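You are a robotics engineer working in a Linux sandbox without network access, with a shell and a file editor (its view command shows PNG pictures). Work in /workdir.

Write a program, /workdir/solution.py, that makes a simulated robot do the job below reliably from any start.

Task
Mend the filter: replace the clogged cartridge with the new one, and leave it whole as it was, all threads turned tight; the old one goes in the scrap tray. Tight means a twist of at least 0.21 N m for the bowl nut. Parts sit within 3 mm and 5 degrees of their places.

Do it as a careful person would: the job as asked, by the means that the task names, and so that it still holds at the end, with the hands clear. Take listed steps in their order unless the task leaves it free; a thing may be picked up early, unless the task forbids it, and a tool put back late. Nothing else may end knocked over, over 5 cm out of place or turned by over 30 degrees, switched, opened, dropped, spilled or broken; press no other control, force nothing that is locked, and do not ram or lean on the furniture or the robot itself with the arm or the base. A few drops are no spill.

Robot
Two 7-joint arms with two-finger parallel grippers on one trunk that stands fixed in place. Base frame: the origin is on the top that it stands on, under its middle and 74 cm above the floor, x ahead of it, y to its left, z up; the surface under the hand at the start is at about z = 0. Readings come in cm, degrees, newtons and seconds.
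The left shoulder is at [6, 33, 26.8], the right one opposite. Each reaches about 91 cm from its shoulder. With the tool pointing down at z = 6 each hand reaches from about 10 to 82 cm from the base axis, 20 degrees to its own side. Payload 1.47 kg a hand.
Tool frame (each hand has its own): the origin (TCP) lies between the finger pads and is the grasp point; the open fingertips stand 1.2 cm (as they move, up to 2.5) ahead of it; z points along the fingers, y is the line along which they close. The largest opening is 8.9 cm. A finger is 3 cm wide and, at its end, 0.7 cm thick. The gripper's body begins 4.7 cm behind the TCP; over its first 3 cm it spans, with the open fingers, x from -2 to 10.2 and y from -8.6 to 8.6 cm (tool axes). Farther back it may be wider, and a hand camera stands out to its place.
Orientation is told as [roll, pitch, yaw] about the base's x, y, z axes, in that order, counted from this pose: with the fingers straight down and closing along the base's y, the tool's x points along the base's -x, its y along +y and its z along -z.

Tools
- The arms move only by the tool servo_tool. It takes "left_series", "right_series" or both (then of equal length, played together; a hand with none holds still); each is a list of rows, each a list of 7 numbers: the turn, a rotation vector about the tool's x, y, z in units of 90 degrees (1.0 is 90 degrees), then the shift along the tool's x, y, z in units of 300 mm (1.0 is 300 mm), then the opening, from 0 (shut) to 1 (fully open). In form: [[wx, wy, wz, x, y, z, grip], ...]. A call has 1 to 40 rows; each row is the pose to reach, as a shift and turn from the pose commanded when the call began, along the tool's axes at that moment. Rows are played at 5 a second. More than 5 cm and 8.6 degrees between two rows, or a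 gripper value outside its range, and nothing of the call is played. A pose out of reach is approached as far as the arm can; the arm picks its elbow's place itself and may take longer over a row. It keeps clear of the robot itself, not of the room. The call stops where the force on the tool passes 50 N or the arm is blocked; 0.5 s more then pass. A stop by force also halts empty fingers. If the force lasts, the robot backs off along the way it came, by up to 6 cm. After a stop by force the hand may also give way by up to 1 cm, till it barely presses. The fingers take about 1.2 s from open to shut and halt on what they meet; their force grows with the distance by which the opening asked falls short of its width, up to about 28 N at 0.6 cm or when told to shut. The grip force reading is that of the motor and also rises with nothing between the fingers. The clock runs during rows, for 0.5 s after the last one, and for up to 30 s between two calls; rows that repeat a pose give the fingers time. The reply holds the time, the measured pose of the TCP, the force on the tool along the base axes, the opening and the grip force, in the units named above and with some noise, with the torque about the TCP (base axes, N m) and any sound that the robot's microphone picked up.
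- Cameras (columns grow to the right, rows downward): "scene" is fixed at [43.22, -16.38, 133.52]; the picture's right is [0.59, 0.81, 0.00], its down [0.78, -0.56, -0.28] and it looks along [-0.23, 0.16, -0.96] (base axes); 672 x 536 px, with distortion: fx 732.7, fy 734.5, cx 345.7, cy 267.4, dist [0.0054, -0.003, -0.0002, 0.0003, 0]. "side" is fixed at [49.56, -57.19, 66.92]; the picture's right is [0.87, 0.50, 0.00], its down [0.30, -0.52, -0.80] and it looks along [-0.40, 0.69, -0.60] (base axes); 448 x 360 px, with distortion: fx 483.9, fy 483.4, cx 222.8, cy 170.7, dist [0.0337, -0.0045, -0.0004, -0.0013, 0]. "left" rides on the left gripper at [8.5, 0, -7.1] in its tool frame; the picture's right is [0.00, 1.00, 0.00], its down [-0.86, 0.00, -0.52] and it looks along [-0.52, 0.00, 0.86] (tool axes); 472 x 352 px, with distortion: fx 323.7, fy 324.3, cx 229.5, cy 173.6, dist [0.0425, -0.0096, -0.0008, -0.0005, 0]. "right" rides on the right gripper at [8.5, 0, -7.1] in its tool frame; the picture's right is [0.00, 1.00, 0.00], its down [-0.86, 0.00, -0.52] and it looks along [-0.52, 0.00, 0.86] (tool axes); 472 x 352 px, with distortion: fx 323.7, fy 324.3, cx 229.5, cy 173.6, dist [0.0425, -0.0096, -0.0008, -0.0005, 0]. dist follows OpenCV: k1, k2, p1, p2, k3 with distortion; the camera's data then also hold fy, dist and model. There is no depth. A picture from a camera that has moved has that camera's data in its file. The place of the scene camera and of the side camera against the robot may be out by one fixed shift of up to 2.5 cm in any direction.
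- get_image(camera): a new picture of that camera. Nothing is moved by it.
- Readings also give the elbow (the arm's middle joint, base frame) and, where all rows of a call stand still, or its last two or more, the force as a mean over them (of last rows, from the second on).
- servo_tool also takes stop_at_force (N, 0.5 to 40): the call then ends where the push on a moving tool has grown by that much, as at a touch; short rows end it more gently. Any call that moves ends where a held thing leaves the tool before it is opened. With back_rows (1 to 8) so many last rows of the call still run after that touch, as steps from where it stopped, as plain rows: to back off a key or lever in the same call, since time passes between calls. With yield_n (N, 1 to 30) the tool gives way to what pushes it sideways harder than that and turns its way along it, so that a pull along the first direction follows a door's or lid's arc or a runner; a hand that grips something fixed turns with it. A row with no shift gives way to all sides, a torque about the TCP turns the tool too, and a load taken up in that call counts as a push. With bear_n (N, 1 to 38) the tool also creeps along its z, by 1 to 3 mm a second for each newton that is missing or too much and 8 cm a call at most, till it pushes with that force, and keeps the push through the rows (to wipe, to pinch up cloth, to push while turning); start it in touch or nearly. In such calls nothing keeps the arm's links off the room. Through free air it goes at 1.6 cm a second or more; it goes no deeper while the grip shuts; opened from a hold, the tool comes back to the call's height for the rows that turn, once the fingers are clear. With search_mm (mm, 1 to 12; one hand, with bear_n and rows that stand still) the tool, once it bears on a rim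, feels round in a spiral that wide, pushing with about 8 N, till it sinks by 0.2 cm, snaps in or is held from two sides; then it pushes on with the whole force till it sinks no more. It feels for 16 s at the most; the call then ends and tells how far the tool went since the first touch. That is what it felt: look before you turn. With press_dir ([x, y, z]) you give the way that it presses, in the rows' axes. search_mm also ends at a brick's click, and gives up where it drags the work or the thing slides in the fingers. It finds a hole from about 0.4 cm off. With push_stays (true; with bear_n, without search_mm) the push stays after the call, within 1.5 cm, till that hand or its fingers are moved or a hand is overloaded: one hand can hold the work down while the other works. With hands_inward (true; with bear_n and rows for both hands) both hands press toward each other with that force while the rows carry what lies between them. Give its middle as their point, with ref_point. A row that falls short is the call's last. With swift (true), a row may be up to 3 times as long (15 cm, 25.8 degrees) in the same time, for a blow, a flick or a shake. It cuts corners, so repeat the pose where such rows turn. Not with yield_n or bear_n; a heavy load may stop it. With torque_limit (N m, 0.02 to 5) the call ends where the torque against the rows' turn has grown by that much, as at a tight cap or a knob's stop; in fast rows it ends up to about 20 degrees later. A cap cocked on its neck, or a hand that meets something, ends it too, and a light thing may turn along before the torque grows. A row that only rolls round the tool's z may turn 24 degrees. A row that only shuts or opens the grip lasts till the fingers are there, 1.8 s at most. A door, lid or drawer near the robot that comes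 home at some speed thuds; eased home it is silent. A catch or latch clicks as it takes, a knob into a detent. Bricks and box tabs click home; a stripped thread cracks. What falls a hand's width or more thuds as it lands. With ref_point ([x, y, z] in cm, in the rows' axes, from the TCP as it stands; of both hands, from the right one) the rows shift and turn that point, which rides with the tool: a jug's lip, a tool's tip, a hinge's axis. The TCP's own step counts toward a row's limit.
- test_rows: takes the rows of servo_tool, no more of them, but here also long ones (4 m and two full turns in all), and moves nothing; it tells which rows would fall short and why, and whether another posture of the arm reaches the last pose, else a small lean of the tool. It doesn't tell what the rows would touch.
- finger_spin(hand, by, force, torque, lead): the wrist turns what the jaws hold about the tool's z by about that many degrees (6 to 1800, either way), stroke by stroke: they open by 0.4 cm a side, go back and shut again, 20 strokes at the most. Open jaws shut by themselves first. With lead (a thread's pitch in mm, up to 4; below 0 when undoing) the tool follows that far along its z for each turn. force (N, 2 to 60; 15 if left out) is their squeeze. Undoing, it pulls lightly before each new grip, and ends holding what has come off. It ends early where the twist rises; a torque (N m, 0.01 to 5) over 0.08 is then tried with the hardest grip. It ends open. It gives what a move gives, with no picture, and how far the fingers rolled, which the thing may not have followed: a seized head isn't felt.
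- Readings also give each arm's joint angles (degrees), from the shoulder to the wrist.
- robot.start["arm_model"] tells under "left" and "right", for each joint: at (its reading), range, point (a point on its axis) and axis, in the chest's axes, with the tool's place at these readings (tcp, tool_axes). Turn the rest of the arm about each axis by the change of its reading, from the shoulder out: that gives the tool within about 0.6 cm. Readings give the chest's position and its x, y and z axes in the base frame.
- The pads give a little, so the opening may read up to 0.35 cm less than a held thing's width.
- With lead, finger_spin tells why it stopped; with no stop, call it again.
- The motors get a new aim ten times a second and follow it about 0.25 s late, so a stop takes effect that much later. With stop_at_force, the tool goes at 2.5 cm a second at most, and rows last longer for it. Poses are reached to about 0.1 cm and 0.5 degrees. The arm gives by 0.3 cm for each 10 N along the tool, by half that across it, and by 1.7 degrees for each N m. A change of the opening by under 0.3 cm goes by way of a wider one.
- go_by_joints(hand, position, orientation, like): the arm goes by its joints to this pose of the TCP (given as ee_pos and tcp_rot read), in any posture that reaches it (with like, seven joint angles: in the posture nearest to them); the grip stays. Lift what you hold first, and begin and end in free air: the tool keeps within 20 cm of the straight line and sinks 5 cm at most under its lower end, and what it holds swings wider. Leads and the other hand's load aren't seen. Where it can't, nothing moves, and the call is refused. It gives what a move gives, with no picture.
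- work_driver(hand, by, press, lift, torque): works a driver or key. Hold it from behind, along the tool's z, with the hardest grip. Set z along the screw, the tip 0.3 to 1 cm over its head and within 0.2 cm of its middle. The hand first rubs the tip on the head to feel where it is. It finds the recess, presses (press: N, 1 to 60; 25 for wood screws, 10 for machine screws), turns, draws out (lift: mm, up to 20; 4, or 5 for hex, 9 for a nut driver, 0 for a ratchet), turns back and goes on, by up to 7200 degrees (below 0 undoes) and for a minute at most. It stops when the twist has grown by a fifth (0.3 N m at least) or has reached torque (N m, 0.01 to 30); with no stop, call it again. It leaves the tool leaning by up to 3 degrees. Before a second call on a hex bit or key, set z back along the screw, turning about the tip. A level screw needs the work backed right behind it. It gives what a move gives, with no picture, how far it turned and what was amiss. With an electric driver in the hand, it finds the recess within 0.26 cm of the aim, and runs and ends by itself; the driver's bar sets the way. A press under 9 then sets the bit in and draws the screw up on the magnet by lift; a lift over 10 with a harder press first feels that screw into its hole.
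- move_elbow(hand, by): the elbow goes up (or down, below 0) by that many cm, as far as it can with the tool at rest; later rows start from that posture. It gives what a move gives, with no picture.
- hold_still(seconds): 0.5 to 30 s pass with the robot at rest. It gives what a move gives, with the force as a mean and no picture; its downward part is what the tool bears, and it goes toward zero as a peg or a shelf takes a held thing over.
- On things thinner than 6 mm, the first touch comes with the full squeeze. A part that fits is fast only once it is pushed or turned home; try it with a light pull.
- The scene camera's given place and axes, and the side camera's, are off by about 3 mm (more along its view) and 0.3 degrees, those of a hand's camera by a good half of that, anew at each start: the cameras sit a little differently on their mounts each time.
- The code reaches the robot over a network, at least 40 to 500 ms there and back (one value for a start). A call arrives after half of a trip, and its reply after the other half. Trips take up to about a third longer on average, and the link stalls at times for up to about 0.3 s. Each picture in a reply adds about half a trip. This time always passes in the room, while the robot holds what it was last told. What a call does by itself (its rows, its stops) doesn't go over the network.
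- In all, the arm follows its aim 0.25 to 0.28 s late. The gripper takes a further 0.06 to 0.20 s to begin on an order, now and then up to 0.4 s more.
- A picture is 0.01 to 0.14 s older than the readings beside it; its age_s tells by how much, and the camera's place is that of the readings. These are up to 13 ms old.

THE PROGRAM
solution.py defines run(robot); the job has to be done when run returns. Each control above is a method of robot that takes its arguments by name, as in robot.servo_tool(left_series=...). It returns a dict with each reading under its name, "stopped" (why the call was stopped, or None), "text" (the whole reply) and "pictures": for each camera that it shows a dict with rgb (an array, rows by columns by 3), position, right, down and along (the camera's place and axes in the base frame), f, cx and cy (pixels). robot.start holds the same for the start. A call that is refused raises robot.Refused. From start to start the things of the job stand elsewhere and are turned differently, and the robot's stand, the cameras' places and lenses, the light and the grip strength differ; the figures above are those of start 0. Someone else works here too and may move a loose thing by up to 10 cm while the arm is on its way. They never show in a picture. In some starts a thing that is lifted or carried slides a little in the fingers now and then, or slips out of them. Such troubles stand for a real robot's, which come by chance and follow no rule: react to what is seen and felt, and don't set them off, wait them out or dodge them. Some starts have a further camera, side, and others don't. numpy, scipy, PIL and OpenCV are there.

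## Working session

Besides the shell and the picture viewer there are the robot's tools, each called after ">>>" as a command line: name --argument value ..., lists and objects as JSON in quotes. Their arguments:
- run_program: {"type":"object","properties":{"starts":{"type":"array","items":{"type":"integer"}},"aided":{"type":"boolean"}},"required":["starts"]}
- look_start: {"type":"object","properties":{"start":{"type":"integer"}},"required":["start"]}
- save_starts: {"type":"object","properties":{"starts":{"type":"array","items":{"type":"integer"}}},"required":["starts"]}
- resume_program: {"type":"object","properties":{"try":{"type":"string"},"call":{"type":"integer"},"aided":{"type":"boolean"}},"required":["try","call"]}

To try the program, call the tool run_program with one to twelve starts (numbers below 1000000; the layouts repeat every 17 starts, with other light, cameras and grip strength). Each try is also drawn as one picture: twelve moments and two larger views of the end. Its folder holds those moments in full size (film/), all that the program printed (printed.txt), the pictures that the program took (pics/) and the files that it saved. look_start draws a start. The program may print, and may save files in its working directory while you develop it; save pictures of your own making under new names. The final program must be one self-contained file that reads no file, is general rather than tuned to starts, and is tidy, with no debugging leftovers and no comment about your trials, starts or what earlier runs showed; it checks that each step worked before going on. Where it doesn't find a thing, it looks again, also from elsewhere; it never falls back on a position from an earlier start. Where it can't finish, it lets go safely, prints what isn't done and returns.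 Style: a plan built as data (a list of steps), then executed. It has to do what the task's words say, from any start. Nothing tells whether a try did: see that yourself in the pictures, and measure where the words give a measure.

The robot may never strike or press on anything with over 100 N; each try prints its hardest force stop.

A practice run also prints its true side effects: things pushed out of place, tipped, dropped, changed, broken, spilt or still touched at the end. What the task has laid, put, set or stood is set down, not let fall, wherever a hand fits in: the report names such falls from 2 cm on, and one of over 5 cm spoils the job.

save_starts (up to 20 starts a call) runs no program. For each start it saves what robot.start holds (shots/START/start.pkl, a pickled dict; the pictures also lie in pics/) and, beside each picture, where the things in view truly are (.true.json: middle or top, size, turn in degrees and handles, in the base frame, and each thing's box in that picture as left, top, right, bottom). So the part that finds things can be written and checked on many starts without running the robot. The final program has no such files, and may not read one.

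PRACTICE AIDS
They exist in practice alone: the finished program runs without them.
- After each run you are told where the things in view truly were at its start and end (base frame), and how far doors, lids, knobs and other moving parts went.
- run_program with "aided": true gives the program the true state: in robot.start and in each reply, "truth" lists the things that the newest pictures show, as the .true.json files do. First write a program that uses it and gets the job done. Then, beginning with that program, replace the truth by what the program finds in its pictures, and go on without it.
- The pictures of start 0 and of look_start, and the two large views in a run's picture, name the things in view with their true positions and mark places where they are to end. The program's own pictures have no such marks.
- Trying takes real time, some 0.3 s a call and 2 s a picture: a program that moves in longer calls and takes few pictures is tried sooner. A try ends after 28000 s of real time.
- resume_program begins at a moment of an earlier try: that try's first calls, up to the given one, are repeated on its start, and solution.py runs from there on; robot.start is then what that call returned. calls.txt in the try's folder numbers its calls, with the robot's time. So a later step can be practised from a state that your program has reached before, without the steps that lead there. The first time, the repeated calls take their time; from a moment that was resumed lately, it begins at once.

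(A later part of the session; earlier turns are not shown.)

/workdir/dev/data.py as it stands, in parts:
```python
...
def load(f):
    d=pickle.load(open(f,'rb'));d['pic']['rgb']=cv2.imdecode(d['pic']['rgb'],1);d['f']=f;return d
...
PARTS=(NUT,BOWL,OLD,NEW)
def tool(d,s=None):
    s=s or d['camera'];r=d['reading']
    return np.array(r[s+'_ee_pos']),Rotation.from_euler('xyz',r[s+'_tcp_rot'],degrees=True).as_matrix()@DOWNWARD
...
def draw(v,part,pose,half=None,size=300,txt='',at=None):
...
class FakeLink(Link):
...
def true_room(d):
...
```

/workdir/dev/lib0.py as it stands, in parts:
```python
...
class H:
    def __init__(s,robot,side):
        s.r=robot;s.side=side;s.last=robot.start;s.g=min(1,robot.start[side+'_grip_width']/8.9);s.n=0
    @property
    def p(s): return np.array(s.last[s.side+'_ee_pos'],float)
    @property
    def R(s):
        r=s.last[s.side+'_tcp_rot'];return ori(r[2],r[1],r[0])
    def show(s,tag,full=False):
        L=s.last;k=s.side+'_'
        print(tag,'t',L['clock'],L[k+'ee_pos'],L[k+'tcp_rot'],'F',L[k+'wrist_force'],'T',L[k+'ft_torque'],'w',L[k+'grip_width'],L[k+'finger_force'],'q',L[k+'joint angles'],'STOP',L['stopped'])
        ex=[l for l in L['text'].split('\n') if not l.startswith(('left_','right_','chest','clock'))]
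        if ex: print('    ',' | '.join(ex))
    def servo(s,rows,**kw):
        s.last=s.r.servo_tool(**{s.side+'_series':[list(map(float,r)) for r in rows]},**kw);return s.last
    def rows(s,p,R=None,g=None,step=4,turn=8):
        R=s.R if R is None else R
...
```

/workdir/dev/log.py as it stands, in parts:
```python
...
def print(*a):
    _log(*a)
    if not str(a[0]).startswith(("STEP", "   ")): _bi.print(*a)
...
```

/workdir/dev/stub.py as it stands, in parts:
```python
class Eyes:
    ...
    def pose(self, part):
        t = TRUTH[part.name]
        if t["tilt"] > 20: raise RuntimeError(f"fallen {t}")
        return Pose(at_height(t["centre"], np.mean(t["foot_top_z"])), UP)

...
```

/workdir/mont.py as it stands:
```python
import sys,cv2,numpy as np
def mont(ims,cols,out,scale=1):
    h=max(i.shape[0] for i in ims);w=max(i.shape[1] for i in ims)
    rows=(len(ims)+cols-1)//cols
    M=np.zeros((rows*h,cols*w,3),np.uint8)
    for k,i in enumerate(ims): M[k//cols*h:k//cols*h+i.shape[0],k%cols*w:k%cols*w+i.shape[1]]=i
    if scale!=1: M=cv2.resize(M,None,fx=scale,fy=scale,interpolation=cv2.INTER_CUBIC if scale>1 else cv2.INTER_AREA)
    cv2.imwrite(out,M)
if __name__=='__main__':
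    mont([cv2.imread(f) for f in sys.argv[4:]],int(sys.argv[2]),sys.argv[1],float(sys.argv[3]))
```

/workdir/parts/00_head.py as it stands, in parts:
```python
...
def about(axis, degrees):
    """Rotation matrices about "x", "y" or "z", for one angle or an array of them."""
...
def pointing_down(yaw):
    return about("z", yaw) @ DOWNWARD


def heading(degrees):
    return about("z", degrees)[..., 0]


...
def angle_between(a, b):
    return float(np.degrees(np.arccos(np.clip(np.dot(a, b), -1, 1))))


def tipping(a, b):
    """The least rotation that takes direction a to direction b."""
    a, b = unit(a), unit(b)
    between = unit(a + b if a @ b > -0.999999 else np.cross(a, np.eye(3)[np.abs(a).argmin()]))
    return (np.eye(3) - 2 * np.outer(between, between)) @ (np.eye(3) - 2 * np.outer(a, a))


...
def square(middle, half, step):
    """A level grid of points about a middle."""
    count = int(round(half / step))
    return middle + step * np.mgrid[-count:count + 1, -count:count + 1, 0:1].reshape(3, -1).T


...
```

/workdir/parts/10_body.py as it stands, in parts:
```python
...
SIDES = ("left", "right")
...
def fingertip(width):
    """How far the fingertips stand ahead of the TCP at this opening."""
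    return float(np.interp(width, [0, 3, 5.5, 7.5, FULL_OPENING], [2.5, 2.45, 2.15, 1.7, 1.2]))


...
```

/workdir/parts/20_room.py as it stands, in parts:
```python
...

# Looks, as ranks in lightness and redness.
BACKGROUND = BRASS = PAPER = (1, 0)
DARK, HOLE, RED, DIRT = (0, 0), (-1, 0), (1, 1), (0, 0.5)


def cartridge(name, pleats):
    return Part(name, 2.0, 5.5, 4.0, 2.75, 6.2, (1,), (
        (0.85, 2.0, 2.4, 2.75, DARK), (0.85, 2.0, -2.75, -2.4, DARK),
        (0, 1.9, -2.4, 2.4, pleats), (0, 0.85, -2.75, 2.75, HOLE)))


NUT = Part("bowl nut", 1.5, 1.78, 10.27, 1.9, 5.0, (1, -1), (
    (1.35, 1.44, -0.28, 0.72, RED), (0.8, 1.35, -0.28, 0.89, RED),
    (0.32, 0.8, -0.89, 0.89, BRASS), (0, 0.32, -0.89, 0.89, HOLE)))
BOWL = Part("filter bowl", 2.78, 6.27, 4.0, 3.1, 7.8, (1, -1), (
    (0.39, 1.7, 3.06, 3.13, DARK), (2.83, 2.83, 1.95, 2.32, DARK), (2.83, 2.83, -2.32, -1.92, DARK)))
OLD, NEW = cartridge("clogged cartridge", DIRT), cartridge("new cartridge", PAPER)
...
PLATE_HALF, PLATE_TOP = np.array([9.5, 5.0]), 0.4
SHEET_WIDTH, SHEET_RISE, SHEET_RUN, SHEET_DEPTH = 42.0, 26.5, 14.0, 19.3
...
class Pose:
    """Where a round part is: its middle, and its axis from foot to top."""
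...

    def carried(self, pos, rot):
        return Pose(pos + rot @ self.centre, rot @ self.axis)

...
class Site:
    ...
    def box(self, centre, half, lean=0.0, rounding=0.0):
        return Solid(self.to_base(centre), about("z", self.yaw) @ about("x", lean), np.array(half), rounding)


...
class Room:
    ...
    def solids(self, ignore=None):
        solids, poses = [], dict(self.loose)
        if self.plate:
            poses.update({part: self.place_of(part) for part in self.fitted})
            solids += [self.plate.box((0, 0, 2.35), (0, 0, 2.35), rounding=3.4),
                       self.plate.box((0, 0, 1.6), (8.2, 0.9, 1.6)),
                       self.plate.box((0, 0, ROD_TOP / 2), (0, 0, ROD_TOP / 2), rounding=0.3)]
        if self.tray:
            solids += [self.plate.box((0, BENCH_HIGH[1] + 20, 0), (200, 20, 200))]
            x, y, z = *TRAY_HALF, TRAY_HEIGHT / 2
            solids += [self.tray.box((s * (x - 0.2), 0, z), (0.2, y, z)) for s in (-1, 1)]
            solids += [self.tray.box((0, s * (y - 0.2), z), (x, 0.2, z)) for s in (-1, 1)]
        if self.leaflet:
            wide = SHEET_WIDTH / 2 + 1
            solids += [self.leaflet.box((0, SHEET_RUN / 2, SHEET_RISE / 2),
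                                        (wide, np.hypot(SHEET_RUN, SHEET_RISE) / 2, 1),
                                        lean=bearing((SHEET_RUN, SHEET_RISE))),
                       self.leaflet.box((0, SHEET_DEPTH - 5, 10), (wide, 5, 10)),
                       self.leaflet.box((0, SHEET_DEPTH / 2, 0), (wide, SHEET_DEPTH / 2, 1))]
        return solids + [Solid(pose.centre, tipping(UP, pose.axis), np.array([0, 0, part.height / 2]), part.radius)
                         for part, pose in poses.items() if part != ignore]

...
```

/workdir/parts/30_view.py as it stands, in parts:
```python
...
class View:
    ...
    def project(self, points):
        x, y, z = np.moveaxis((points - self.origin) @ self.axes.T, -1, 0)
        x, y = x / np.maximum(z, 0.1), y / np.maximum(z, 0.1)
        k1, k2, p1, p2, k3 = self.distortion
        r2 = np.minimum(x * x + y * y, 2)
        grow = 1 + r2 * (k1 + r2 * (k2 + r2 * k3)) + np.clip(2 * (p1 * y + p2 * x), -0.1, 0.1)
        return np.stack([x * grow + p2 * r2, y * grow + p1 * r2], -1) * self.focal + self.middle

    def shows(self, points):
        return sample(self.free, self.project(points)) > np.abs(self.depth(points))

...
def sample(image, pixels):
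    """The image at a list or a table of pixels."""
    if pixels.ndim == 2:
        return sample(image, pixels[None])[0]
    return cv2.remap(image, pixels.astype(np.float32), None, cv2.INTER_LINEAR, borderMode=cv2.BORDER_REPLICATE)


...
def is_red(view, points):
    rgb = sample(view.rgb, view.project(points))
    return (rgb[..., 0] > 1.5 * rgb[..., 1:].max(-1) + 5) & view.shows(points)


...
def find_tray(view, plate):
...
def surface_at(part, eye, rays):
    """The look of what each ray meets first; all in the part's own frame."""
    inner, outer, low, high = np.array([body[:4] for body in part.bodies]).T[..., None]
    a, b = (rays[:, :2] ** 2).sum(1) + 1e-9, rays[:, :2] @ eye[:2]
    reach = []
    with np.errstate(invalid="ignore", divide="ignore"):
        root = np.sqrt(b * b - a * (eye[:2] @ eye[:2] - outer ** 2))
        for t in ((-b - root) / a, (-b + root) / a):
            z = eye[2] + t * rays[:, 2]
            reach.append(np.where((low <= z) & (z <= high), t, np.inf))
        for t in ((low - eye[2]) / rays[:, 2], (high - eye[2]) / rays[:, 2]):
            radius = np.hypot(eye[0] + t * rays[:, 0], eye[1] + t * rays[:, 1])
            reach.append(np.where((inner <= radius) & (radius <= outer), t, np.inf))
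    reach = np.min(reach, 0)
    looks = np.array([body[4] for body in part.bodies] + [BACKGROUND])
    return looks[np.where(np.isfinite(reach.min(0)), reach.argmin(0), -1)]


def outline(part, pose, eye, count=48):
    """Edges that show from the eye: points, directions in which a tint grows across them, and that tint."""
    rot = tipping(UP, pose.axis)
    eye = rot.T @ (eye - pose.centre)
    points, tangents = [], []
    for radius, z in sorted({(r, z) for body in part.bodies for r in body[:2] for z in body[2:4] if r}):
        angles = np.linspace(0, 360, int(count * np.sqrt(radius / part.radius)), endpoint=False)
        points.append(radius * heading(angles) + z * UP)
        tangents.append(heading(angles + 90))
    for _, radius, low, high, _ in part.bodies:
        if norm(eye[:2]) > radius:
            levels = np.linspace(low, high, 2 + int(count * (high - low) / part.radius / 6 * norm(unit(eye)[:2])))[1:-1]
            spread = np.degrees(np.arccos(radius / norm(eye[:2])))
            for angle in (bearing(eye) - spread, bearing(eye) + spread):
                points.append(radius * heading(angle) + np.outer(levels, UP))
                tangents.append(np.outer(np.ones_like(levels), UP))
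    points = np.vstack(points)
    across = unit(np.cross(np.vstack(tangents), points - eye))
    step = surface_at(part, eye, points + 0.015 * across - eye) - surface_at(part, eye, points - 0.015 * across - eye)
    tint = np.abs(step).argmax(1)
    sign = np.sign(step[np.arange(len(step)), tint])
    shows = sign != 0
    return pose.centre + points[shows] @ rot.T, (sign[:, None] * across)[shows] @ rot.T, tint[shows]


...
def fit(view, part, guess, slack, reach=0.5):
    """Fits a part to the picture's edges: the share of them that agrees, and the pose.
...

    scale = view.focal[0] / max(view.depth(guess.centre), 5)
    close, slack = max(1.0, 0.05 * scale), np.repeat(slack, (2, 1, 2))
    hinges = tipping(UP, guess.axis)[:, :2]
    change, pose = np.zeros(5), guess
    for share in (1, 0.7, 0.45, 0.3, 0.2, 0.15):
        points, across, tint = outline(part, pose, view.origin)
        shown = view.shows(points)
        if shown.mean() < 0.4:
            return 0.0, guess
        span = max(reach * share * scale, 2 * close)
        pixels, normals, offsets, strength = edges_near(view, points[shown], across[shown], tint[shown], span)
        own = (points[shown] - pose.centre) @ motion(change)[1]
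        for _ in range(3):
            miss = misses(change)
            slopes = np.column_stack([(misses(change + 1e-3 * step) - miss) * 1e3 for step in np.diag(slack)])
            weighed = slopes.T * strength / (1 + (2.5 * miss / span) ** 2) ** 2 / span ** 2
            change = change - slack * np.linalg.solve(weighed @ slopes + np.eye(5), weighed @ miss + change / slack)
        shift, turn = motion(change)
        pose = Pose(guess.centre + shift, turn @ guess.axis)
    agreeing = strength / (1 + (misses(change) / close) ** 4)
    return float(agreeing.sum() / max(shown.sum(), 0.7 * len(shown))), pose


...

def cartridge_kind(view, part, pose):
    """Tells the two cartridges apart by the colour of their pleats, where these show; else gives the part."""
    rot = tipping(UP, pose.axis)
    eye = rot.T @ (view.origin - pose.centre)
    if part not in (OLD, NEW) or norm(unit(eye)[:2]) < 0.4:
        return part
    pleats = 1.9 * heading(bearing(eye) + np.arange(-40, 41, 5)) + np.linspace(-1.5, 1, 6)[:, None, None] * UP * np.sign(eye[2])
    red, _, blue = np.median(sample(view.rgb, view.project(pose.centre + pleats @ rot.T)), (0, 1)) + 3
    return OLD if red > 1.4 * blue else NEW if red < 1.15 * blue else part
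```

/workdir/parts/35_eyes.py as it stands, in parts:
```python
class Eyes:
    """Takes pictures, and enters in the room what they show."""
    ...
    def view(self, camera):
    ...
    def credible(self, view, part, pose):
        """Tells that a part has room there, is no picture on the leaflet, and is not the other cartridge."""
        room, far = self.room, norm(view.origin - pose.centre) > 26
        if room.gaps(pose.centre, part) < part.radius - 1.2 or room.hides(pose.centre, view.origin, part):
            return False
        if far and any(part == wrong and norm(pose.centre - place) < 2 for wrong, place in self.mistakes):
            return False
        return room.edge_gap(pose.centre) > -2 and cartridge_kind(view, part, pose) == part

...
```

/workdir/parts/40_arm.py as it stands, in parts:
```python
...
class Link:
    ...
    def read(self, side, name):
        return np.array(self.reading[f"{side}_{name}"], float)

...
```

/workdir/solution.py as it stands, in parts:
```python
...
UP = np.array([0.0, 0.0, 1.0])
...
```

```bash
cd /workdir && cat > dev/cfeat.py <<'E'
exec(open('dev/data.py').read())
C=pickle.load(open('/tmp/c0.pkl','rb'))+pickle.load(open('/tmp/c1.pkl','rb'));P={p.name:p for p in PARTS}
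out=[]
for f,name,c,a,sh,q,lab in C:
    d=load(f);E=Eyes(FakeLink(d),None);part=P[name];pose=Pose(c,a)
    if d['camera'] in E.shifts: E.shifts[d['camera']]+=sh
    v=E.view(d['camera']);pts,ac,ti=outline(part,pose,v.origin);shown=v.shows(pts).mean()
    rot=tipping(UP,a);R=np.hypot(part.radius,part.height/2)*1.15
    G=c+square(0,R,R/25)@tipping(UP,v.origin-c).T;G=G[v.shows(G)]
    looks=surface_at(part,rot.T@(v.origin-c),(G-v.origin)@rot);rgb=sample(v.rgb,v.project(G))+5
    m={n:np.median(rgb[k],0) if (k:=(looks==l).all(1)).sum()>3 else np.full(3,np.nan) for n,l in(('bg',BACKGROUND),('dark',DARK),('red',RED),('dirt',DIRT))}
    k=(looks==DARK).all(1);s=(G-c)@a>0
    dk=max([np.median(rgb[k&h,0]) for h in(s,~s) if (k&h).sum()>3],default=np.nan)
    out.append((name,abs(a[2])<.7,lab,d['camera'] in SIDES,q,shown,m['dark'][0]/m['bg'][0],dk/m['bg'][0],m['dark'][0]/m['dark'][1],m['dirt'][0]/m['bg'][0],m['red'][0]/m['red'][1],m['bg'][0]/m['bg'][1]))
pickle.dump(out,open('/tmp/f.pkl','wb'))
print('q shown dark/bg worsthalf darkRG dirt/bg redRG bgRG')
import warnings;warnings.simplefilter('ignore')
for name in P:
  for ly in(False,True):
    for lab in(True,False):
        r=np.array([o[4:] for o in out if o[:3]==(name,ly,lab)])
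        if len(r): print(name[:7],'lie' if ly else 'std',lab,len(r),' | '.join(' '.join(f'{x:.2f}' for x in np.nanpercentile(c,[2,20,80,98])) for c in r.T if np.isfinite(c).any()))
E
python3 dev/cfeat.py
```

```text
q shown dark/bg worsthalf darkRG dirt/bg redRG bgRG
bowl nu std True 130 0.57 0.77 0.95 0.99 | 1.00 1.00 1.00 1.00 | 1.77 2.02 2.96 3.31 | 1.01 1.03 1.09 1.13
bowl nu std False 1 0.41 0.41 0.41 0.41 | 1.00 1.00 1.00 1.00 | 3.08 3.08 3.08 3.08 | 1.77 1.77 1.77 1.77
bowl nu lie False 52 0.38 0.42 0.63 0.76 | 0.78 1.00 1.00 1.00 | 0.91 2.22 3.34 3.75 | 0.80 1.44 2.53 3.43
filter  std True 46 0.45 0.69 0.91 0.95 | 0.92 1.00 1.00 1.00 | 0.17 0.21 0.43 0.52 | 0.33 0.41 0.59 0.68 | 0.81 0.83 0.92 0.96 | 0.97 0.99 1.02 1.06
filter  lie True 57 0.69 0.81 0.94 0.96 | 0.73 1.00 1.00 1.00 | 0.23 0.30 0.42 0.53 | 0.25 0.33 0.51 0.65 | 0.78 0.85 0.94 0.95 | 0.93 0.97 1.03 1.05
filter  lie False 32 0.38 0.39 0.47 0.60 | 0.54 1.00 1.00 1.00 | 0.66 0.75 0.90 1.01 | 0.77 0.82 1.01 1.11 | 0.87 0.96 1.03 3.28 | 0.95 0.98 1.03 2.56
clogged std True 68 0.58 0.71 0.80 0.84 | 0.92 1.00 1.00 1.00 | 0.22 0.33 0.46 0.54 | 0.22 0.36 0.49 0.54 | 0.81 0.86 1.01 1.10 | 0.10 0.12 0.36 0.48 | 1.00 1.04 3.08 3.71
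clogged lie True 25 0.57 0.63 0.78 0.82 | 1.00 1.00 1.00 1.00 | 0.16 0.25 0.36 0.38 | 0.18 0.29 0.43 0.63 | 0.83 0.86 0.96 1.01 | 0.12 0.20 0.46 0.52 | 0.99 1.01 1.04 1.06
clogged lie False 14 0.39 0.40 0.49 0.57 | 0.76 1.00 1.00 1.00 | 0.56 0.65 0.96 1.02 | 0.76 0.92 1.11 1.17 | 1.12 1.68 2.48 3.08 | 0.71 0.82 1.06 1.47 | 1.05 1.46 2.34 3.32
new car std True 90 0.63 0.73 0.88 0.94 | 1.00 1.00 1.00 1.00 | 0.26 0.35 0.44 0.64 | 0.29 0.37 0.47 0.76 | 0.82 0.86 0.93 0.96 | 0.97 0.99 1.04 1.07
new car lie True 55 0.64 0.68 0.87 0.93 | 0.96 1.00 1.00 1.00 | 0.16 0.26 0.41 0.46 | 0.34 0.38 0.49 0.61 | 0.81 0.87 0.95 0.99 | 0.98 0.99 1.04 1.05
new car lie False 256 0.39 0.42 0.53 0.72 | 0.55 1.00 1.00 1.00 | 0.22 0.55 0.93 1.06 | 0.44 0.75 1.04 1.32 | 0.75 0.94 1.04 3.51 | 0.87 0.98 1.04 1.07
```

```bash
cd /workdir && python3 - <<'E'
import re
s=open('parts/20_room.py').read()
s=s.replace('''# Looks, as ranks in lightness and redness.
BACKGROUND = BRASS = PAPER = (1, 0)
DARK, HOLE, RED, DIRT = (0, 0), (-1, 0), (1, 1), (0, 0.5)
''','''DARK, HOLE, RED, BRASS, PAPER, DIRT, GROUND = range(7)
RANKS = np.array([(0, 0), (-1, 0), (1, 1), (1, 0), (1, 0), (0, 0.5), (1, 0)])   # their lightness and redness
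''')
s=s.replace('''    def carried(self, pos, rot):''','''    @property
    def end(self):
        """1 where it stands upright, -1 where it stands on its top, 0 where it lies."""
        return int(np.sign(self.axis[2])) * (abs(self.axis[2]) > 0.7)

    def carried(self, pos, rot):''')
open('parts/20_room.py','w').write(s)
s=open('parts/30_view.py').read()
s=s.replace("[BACKGROUND])","[GROUND])")
s=s.replace("""    step = surface_at(part, eye, points + 0.015 * across - eye) - surface_at(part, eye, points - 0.015 * across - eye)
""","""    step = np.subtract(*(RANKS[surface_at(part, eye, points + aside * across - eye)] for aside in (0.015, -0.015)))
""")
s=s[:s.index("def cartridge_kind")]+'''def colours_agree(view, part, pose):
    """Whether the picture has the part's colours there; this also tells the two cartridges apart."""
    def colour(chosen, least=3):
        return np.median(rgb[chosen], 0) if chosen.sum() > least else np.full(3, np.nan)

    reach, rot = 1.15 * np.hypot(part.radius, part.height / 2), tipping(UP, pose.axis)
    points = pose.centre + square(0, reach, reach / 25) @ tipping(UP, view.origin - pose.centre).T
    looks = surface_at(part, rot.T @ (view.origin - pose.centre), (points - view.origin) @ rot)
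    looks[~view.shows(points)] = -1
    rgb = sample(view.rgb, view.project(points)) + 5
    upper = (points - pose.centre) @ pose.axis > 0
    ground, dark, red = (colour(looks == look) for look in (GROUND, DARK, RED))
    paper, dirt = (colour(looks == look, 130) for look in (PAPER, DIRT))
    return not any([
        *(colour((looks == DARK) & half)[0] > (0.85 if pose.end else 0.72) * ground[0] for half in (upper, ~upper)),
        dark[0] > 0.75 * ground[0], dark[0] > 1.4 * dark[1], paper[0] > 1.4 * paper[2], dirt[0] < 1.1 * dirt[2],
        red[0] < 1.5 * red[1], not pose.end and red[0] / red[1] < 1.5 * ground[0] / ground[1]])


'''
s=s.replace("shown.mean() < 0.4:","shown.mean() < 0.55:").replace("max(shown.sum(), 0.7 * len(shown))","max(shown.sum(), 0.85 * len(shown))")
open('parts/30_view.py','w').write(s)
s=open('parts/35_eyes.py').read()
s=s.replace("cartridge_kind(view, part, pose) == part","colours_agree(view, part, pose)").replace("and is not the other cartridge.","and has the right colours.")
open('parts/35_eyes.py','w').write(s)
E
cat > dev/cfeat.py <<'E'
exec(open('dev/data.py').read())
C=pickle.load(open('/tmp/c0.pkl','rb'))+pickle.load(open('/tmp/c1.pkl','rb'));P={p.name:p for p in PARTS}
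ims=[]
for f,name,c,a,sh,q,lab in C:
    d=load(f);E=Eyes(FakeLink(d),None);part=P[name];pose=Pose(c,a)
    if d['camera'] in E.shifts: E.shifts[d['camera']]+=sh
    v=E.view(d['camera']);q=fit(v,part,pose,(.5,.15,4),.2)[0];ok=colours_agree(v,part,pose) and q>.45
    if ok!=lab: ims.append(draw(v,part,pose,size=200,half=7,txt=f'{f[9:-4]}\n{part.name} {q:.2f} {lab}'))
print(len(ims));mont(ims[:32],8,'v/a.png')
E
python3 dev/cfeat.py
```

```text
42
```

View /workdir/v/a.png

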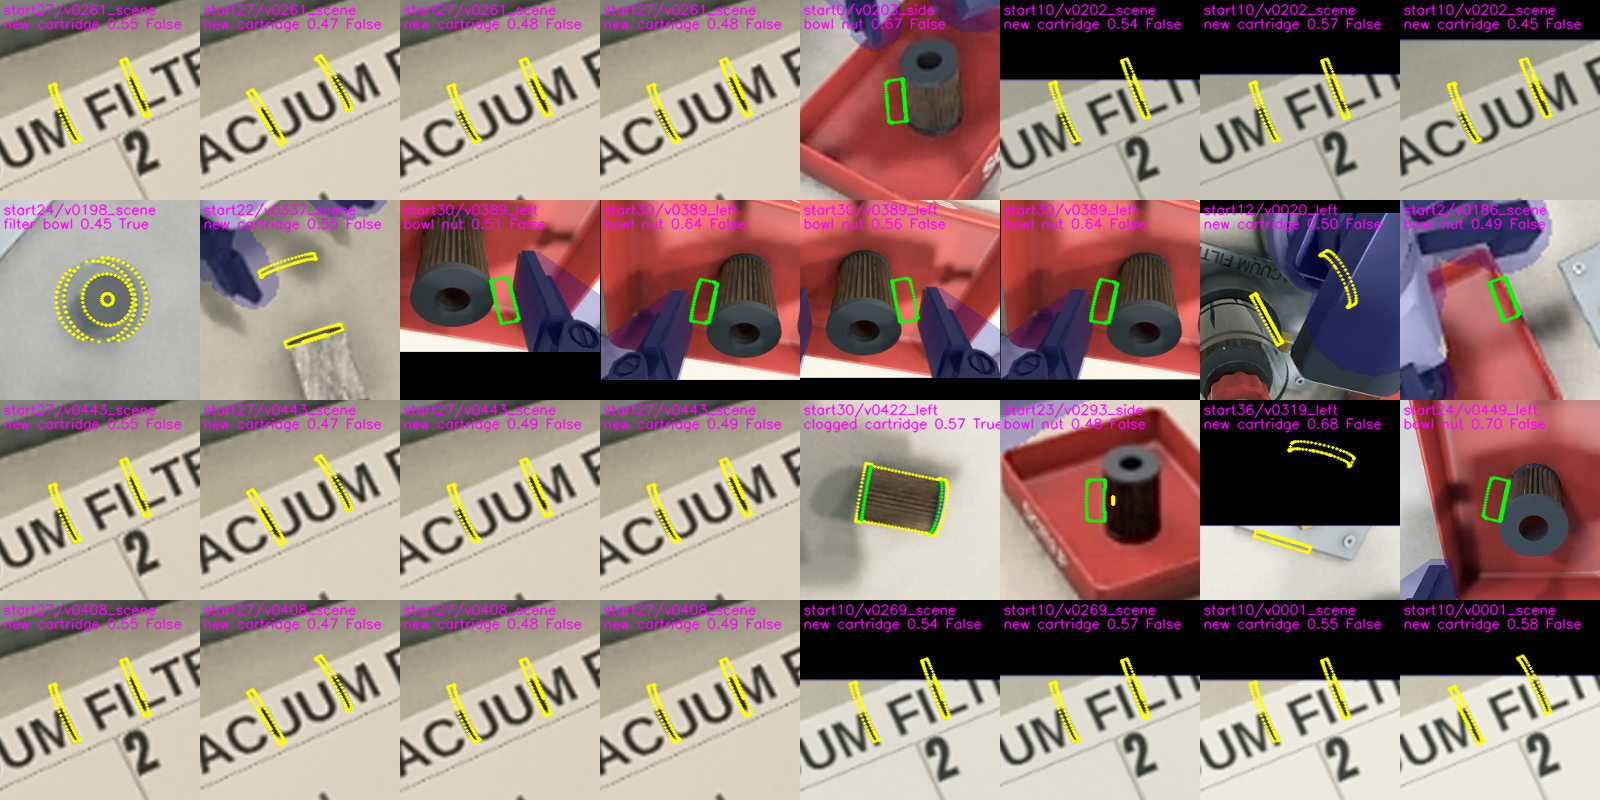

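```bash
cd /workdir && python3 - <<'E'
s=open('parts/30_view.py').read()
a=s.index("    looks[~view.shows(points)] = -1")
s=s[:a]+'''    looks[~view.shows(points)] = -1
    rgb = sample(view.rgb, view.project(points)) + 5
    ground, dark, red = (colour(looks == look) for look in (GROUND, DARK, RED))
    paper, dirt = (colour(looks == look, 130) for look in (PAPER, DIRT))
    if any([dark[0] > 0.78 * ground[0], dark[0] > 1.4 * dark[1], red[0] < 1.5 * red[1],
            paper[0] > 1.4 * paper[2], dirt[0] < 1.1 * dirt[2]]):
        return False
    if pose.end or part == OLD:
        return True
    if part == NUT:
        return is_red(view, points)[looks == GROUND].mean() < 0.15
    upper = (points - pose.centre) @ pose.axis > 0
    return all(colour((looks == DARK) & half)[0] < 0.72 * ground[0] for half in (upper, ~upper))


'''
open('parts/30_view.py','w').write(s)
s=open('parts/20_room.py').read()
s=s.replace("np.hypot(SHEET_RUN, SHEET_RISE) / 2, 1)","np.hypot(SHEET_RUN, SHEET_RISE) / 2 + 1.5, 1)")
open('parts/20_room.py','w').write(s)
E
cat > parts/45_holds.py <<'E'
# ---------------------------------------------------------------- ways to hold a part

LEANS = np.array(sorted(range(-35, 61, 5), key=abs))    # of the tool from upright; above 0 its camera rises
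FINGER_WIDTH = 3.0


def leaning(yaw, lean):
    return pointing_down(yaw) @ about("y", lean)


def square_hold(part, end=1):
    return Pose(part.grip * UP, -end * UP)


def flat_hold(part, axis):
    """For a lying part, with its axis along the tool's x or y."""
    width = part.height if axis == "y" else 2 * part.radius
    return Pose((fingertip(width) - 1) * UP, np.eye(3)["xy".index(axis)])


def slanted_hold(part, lean, end=1):
    """A hold in which the fingers stay over the top both when the part stands and when it lies."""
    sine, cosine = np.abs(heading(lean)[1::-1])
    inset = np.clip(FINGER_WIDTH - (part.radius - 0.1) / cosine, 0.3, FINGER_WIDTH / 2)
    entry = np.array([np.sign(lean) * (inset - FINGER_WIDTH / 2), 0, fingertip(2 * part.radius)])
    upward = about("y", -lean) @ -UP
    return Pose(entry + min(part.height / 2 - 0.25 - inset * sine, 1.2) * upward, end * upward)


def holds_for(part, pose):
    """Groups of holds for a loose part; those that bring it nearer to standing upright come first."""
    if pose.end == 1:
        return [[square_hold(part)], [slanted_hold(part, lean) for lean in (35, -30, 55)]]
    leans = (56,) if part == NUT and pose.end else (56, -33)
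    slanted = [slanted_hold(part, lean, pose.end or 1) for lean in leans]
    if pose.end:
        return [slanted, [Pose(square_hold(part).centre + 0.1 * UP, UP)]]
    flat = [[flat_hold(part, axis)] for axis in "xy"]
    return [*flat, slanted] if part == OLD else [slanted, *flat]


def grip_width(part, hold):
    return part.height if abs(hold.axis[1]) > 0.7 else 2 * part.radius


def opening_for(part, hold):
    return grip_width(part, hold) + 2.1


def is_square(hold):
    return angle_between(hold.axis, -UP) < 15 and abs(hold.centre[0]) < 1.1


def tool_poses(hold, pose, step=15):
    """Poses of the tool, with the fingers closing level, that give a held part this pose."""
    poses = []
    for yaw in range(0, 360, step):
        rots = leaning(yaw, LEANS)
        rot = rots[np.round(rots @ hold.axis @ pose.axis, 3).argmax()]
        if angle_between(rot @ hold.axis, pose.axis) < 12:
            rot = tipping(rot @ hold.axis, pose.axis) @ rot
            poses.append((pose.centre - rot @ hold.centre, rot))
    return poses


def reaching(poses, rise=7.0):
    """Choices for a stance: the tool drawn back along its fingers, lifted, and at each of the poses."""
    return [[(pos - rise * rot[:, 2], rot), (pos + rise * UP, rot), (pos, rot)] for pos, rot in poses]


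E
python3 - <<'E'
exec(open('/workdir/dev/data.py').read())
for part in (NUT,NEW,BOWL):
  for lean in (56,-33):
    for end in (1,-1):
      h=slanted_hold(part,lean,end);w=2*part.radius
      for P in (Pose(part.height/2*UP,end*UP),Pose(part.radius*UP,heading(0))):
        T=tool_poses(h,P);p,R=T[0]
        low=min((p+R@[x,0,fingertip(w)])[2] for x in(-1.5,1.5))
        print(part.name,lean,end,P.end,len(T),'lean',round(angle_between(R[:,2],-UP)),'corner',round(low,2),'cam',(p+R@[9,0,-8])[2].round(1),'body',(p+R@[-4,0,-10])[2].round(1),h.centre)
E
```

```text
bowl nut 56 1 1 24 lean 56 corner 0.25 cam 14.8 body 5.1 [-0.81  0.    2.32]
bowl nut 56 1 0 1 lean 34 corner 0.1 cam 4.6 body 13.5 [-0.81  0.    2.32]
bowl nut 56 -1 -1 24 lean 56 corner 0.25 cam 14.8 body 5.1 [-0.81  0.    2.32]
bowl nut 56 -1 0 1 lean 34 corner 0.1 cam 4.6 body 13.5 [-0.81  0.    2.32]
bowl nut -33 1 1 24 lean 33 corner 0.25 cam 4.9 body 13.7 [0.22 0.   2.52]
bowl nut -33 1 0 1 lean 57 corner 0.1 cam 14.6 body 4.8 [0.22 0.   2.52]
bowl nut -33 -1 -1 24 lean 33 corner 0.25 cam 4.9 body 13.7 [0.22 0.   2.52]
bowl nut -33 -1 0 1 lean 57 corner 0.1 cam 14.6 body 4.8 [0.22 0.   2.52]
new cartridge 56 1 1 24 lean 56 corner 1.3 cam 15.8 body 6.1 [-0.21  0.    1.66]
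new cartridge 56 1 0 1 lean 34 corner 0.49 cam 4.9 body 13.8 [-0.21  0.    1.66]
new cartridge 56 -1 -1 24 lean 56 corner 1.3 cam 15.8 body 6.1 [-0.21  0.    1.66]
new cartridge 56 -1 0 1 lean 34 corner 0.49 cam 4.9 body 13.8 [-0.21  0.    1.66]
new cartridge -33 1 1 24 lean 33 corner 1.15 cam 5.7 body 14.5 [0.11 0.   1.32]
new cartridge -33 1 0 1 lean 57 corner 0.1 cam 14.5 body 4.7 [0.11 0.   1.32]
new cartridge -33 -1 -1 24 lean 33 corner 1.15 cam 5.7 body 14.5 [0.11 0.   1.32]
new cartridge -33 -1 0 1 lean 57 corner 0.1 cam 14.5 body 4.7 [0.11 0.   1.32]
filter bowl 56 1 1 24 lean 56 corner 1.69 cam 16.1 body 6.4 [-0.21  0.    1.47]
filter bowl 56 1 0 1 lean 34 corner 1.27 cam 5.5 body 14.4 [-0.21  0.    1.47]
filter bowl 56 -1 -1 24 lean 56 corner 1.69 cam 16.1 body 6.4 [-0.21  0.    1.47]
filter bowl 56 -1 0 1 lean 34 corner 1.27 cam 5.5 body 14.4 [-0.21  0.    1.47]
filter bowl -33 1 1 24 lean 33 corner 1.77 cam 6.2 body 14.9 [0.55 0.   1.13]
filter bowl -33 1 0 1 lean 57 corner 0.52 cam 14.8 body 5.0 [0.55 0.   1.13]
filter bowl -33 -1 -1 24 lean 33 corner 1.77 cam 6.2 body 14.9 [0.55 0.   1.13]
filter bowl -33 -1 0 1 lean 57 corner 0.52 cam 14.8 body 5.0 [0.55 0.   1.13]
```

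```bash
cd /workdir && python3 - <<'E'
s=open('parts/45_holds.py').read()
s=s.replace("inset = np.clip(FINGER_WIDTH - (part.radius - 0.1) / cosine, 0.3, FINGER_WIDTH / 2)","inset = np.clip((part.height / 2 - 0.6) / sine, FINGER_WIDTH - (part.radius - 0.2) / cosine, FINGER_WIDTH / 2)")
s=s.replace("(56,) if part == NUT and pose.end else (56, -33)","(60,) if part == NUT and pose.end else (57, -33)")
open('parts/45_holds.py','w').write(s)
s=open('parts/20_room.py').read()
s=s.replace("            solids += [self.plate.box((0, 0, 2.35)","            solids += [self.plate.box((0, 0, 0), (*PLATE_HALF, PLATE_TOP)),\n                       self.plate.box((0, 0, 2.35)")
open('parts/20_room.py','w').write(s)
E
cat > /tmp/b.py <<'E'
exec(open('dev/data.py').read())
ims=[]
for f in sorted(glob.glob('runs/0[12][09]_*/v*t.pkl')):
    d=pickle.load(open(f,'rb'))
    if 'set_down' not in d['who']: continue
    room=true_room(d)
    if norm((tool(d)[0]-room.tray.origin)[:2])>1: continue
    d=load(f);E=Eyes(FakeLink(d),room);v=E.view(d['camera']);q,S=find_tray(v,room.plate)
    print(f[5:],d['who'][-2],round(q,2),(S.origin-room.tray.origin)[:2],round(S.yaw-room.tray.yaw))
    if 'in_hand' in d['who']: ims.append(d['pic']['rgb'][...,::-1])
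mont(ims[:6],3,'v/a.png',.8)
E
python3 /tmp/b.py
```

```text
019_start0/v0194_left.pkl in_hand 0.8 [0.35 0.05] -6
019_start0/v0201_left.pkl locate 0.72 [-0.1   0.05] -1
019_start10/v0194_left.pkl in_hand 0.73 [0.45 0.1 ] -2
019_start10/v0201_left.pkl locate 0.77 [-0.35  0.  ] 0
019_start12/v0199_left.pkl in_hand 0.68 [0.2  4.15] -2
019_start12/v0206_left.pkl locate 0.77 [0.   0.25] -1
019_start2/v0178_right.pkl in_hand 0.88 [-0.1   2.85] 0
019_start2/v0185_right.pkl locate 0.75 [-0.15 -0.2 ] -1
019_start4/v0194_left.pkl in_hand 0.84 [0.1  0.15] 1
019_start4/v0201_left.pkl locate 0.8 [-0.1  0. ] 0
019_start5/v0202_left.pkl in_hand 0.7 [0.4 0. ] -2
019_start5/v0209_left.pkl locate 0.8 [ 0.1  -0.25] 0
019_start8/v0179_left.pkl in_hand 0.81 [0.6  0.05] 2
019_start8/v0186_left.pkl locate 0.78 [0.25 0.1 ] -1
019_start9/v0194_right.pkl in_hand 0.86 [-0.1   0.15] 0
019_start9/v0201_right.pkl locate 0.8 [-0.15  0.1 ] 0
020_start22/v0199_left.pkl in_hand 0.66 [1.6  0.15] -38
020_start22/v0206_left.pkl locate 0.78 [0.05 0.  ] 0
020_start23/v0211_left.pkl in_hand 0.79 [-0.1 -0.2] -1
020_start23/v0218_left.pkl locate 0.82 [0.1 0. ] 0
020_start24/v0230_left.pkl in_hand 0.81 [-0.16  0.05] -2
020_start24/v0237_left.pkl locate 0.8 [-0.16  0.  ] 0
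020_start27/v0203_left.pkl in_hand 0.74 [0.05 0.15] -1
020_start27/v0210_left.pkl locate 0.79 [-0.05  0.  ] 0
020_start30/v0202_left.pkl in_hand 0.85 [0.   0.15] 1
020_start30/v0209_left.pkl locate 0.78 [0.  0.3] 1
020_start35/v0195_left.pkl in_hand 0.83 [0.   0.25] -1
020_start35/v0202_left.pkl locate 0.8 [0.  0.1] 0
020_start36/v0191_right.pkl in_hand 0.9 [-0.1  3.1] -1
020_start36/v0198_right.pkl locate 0.78 [-0.2 -0.1] -1
```

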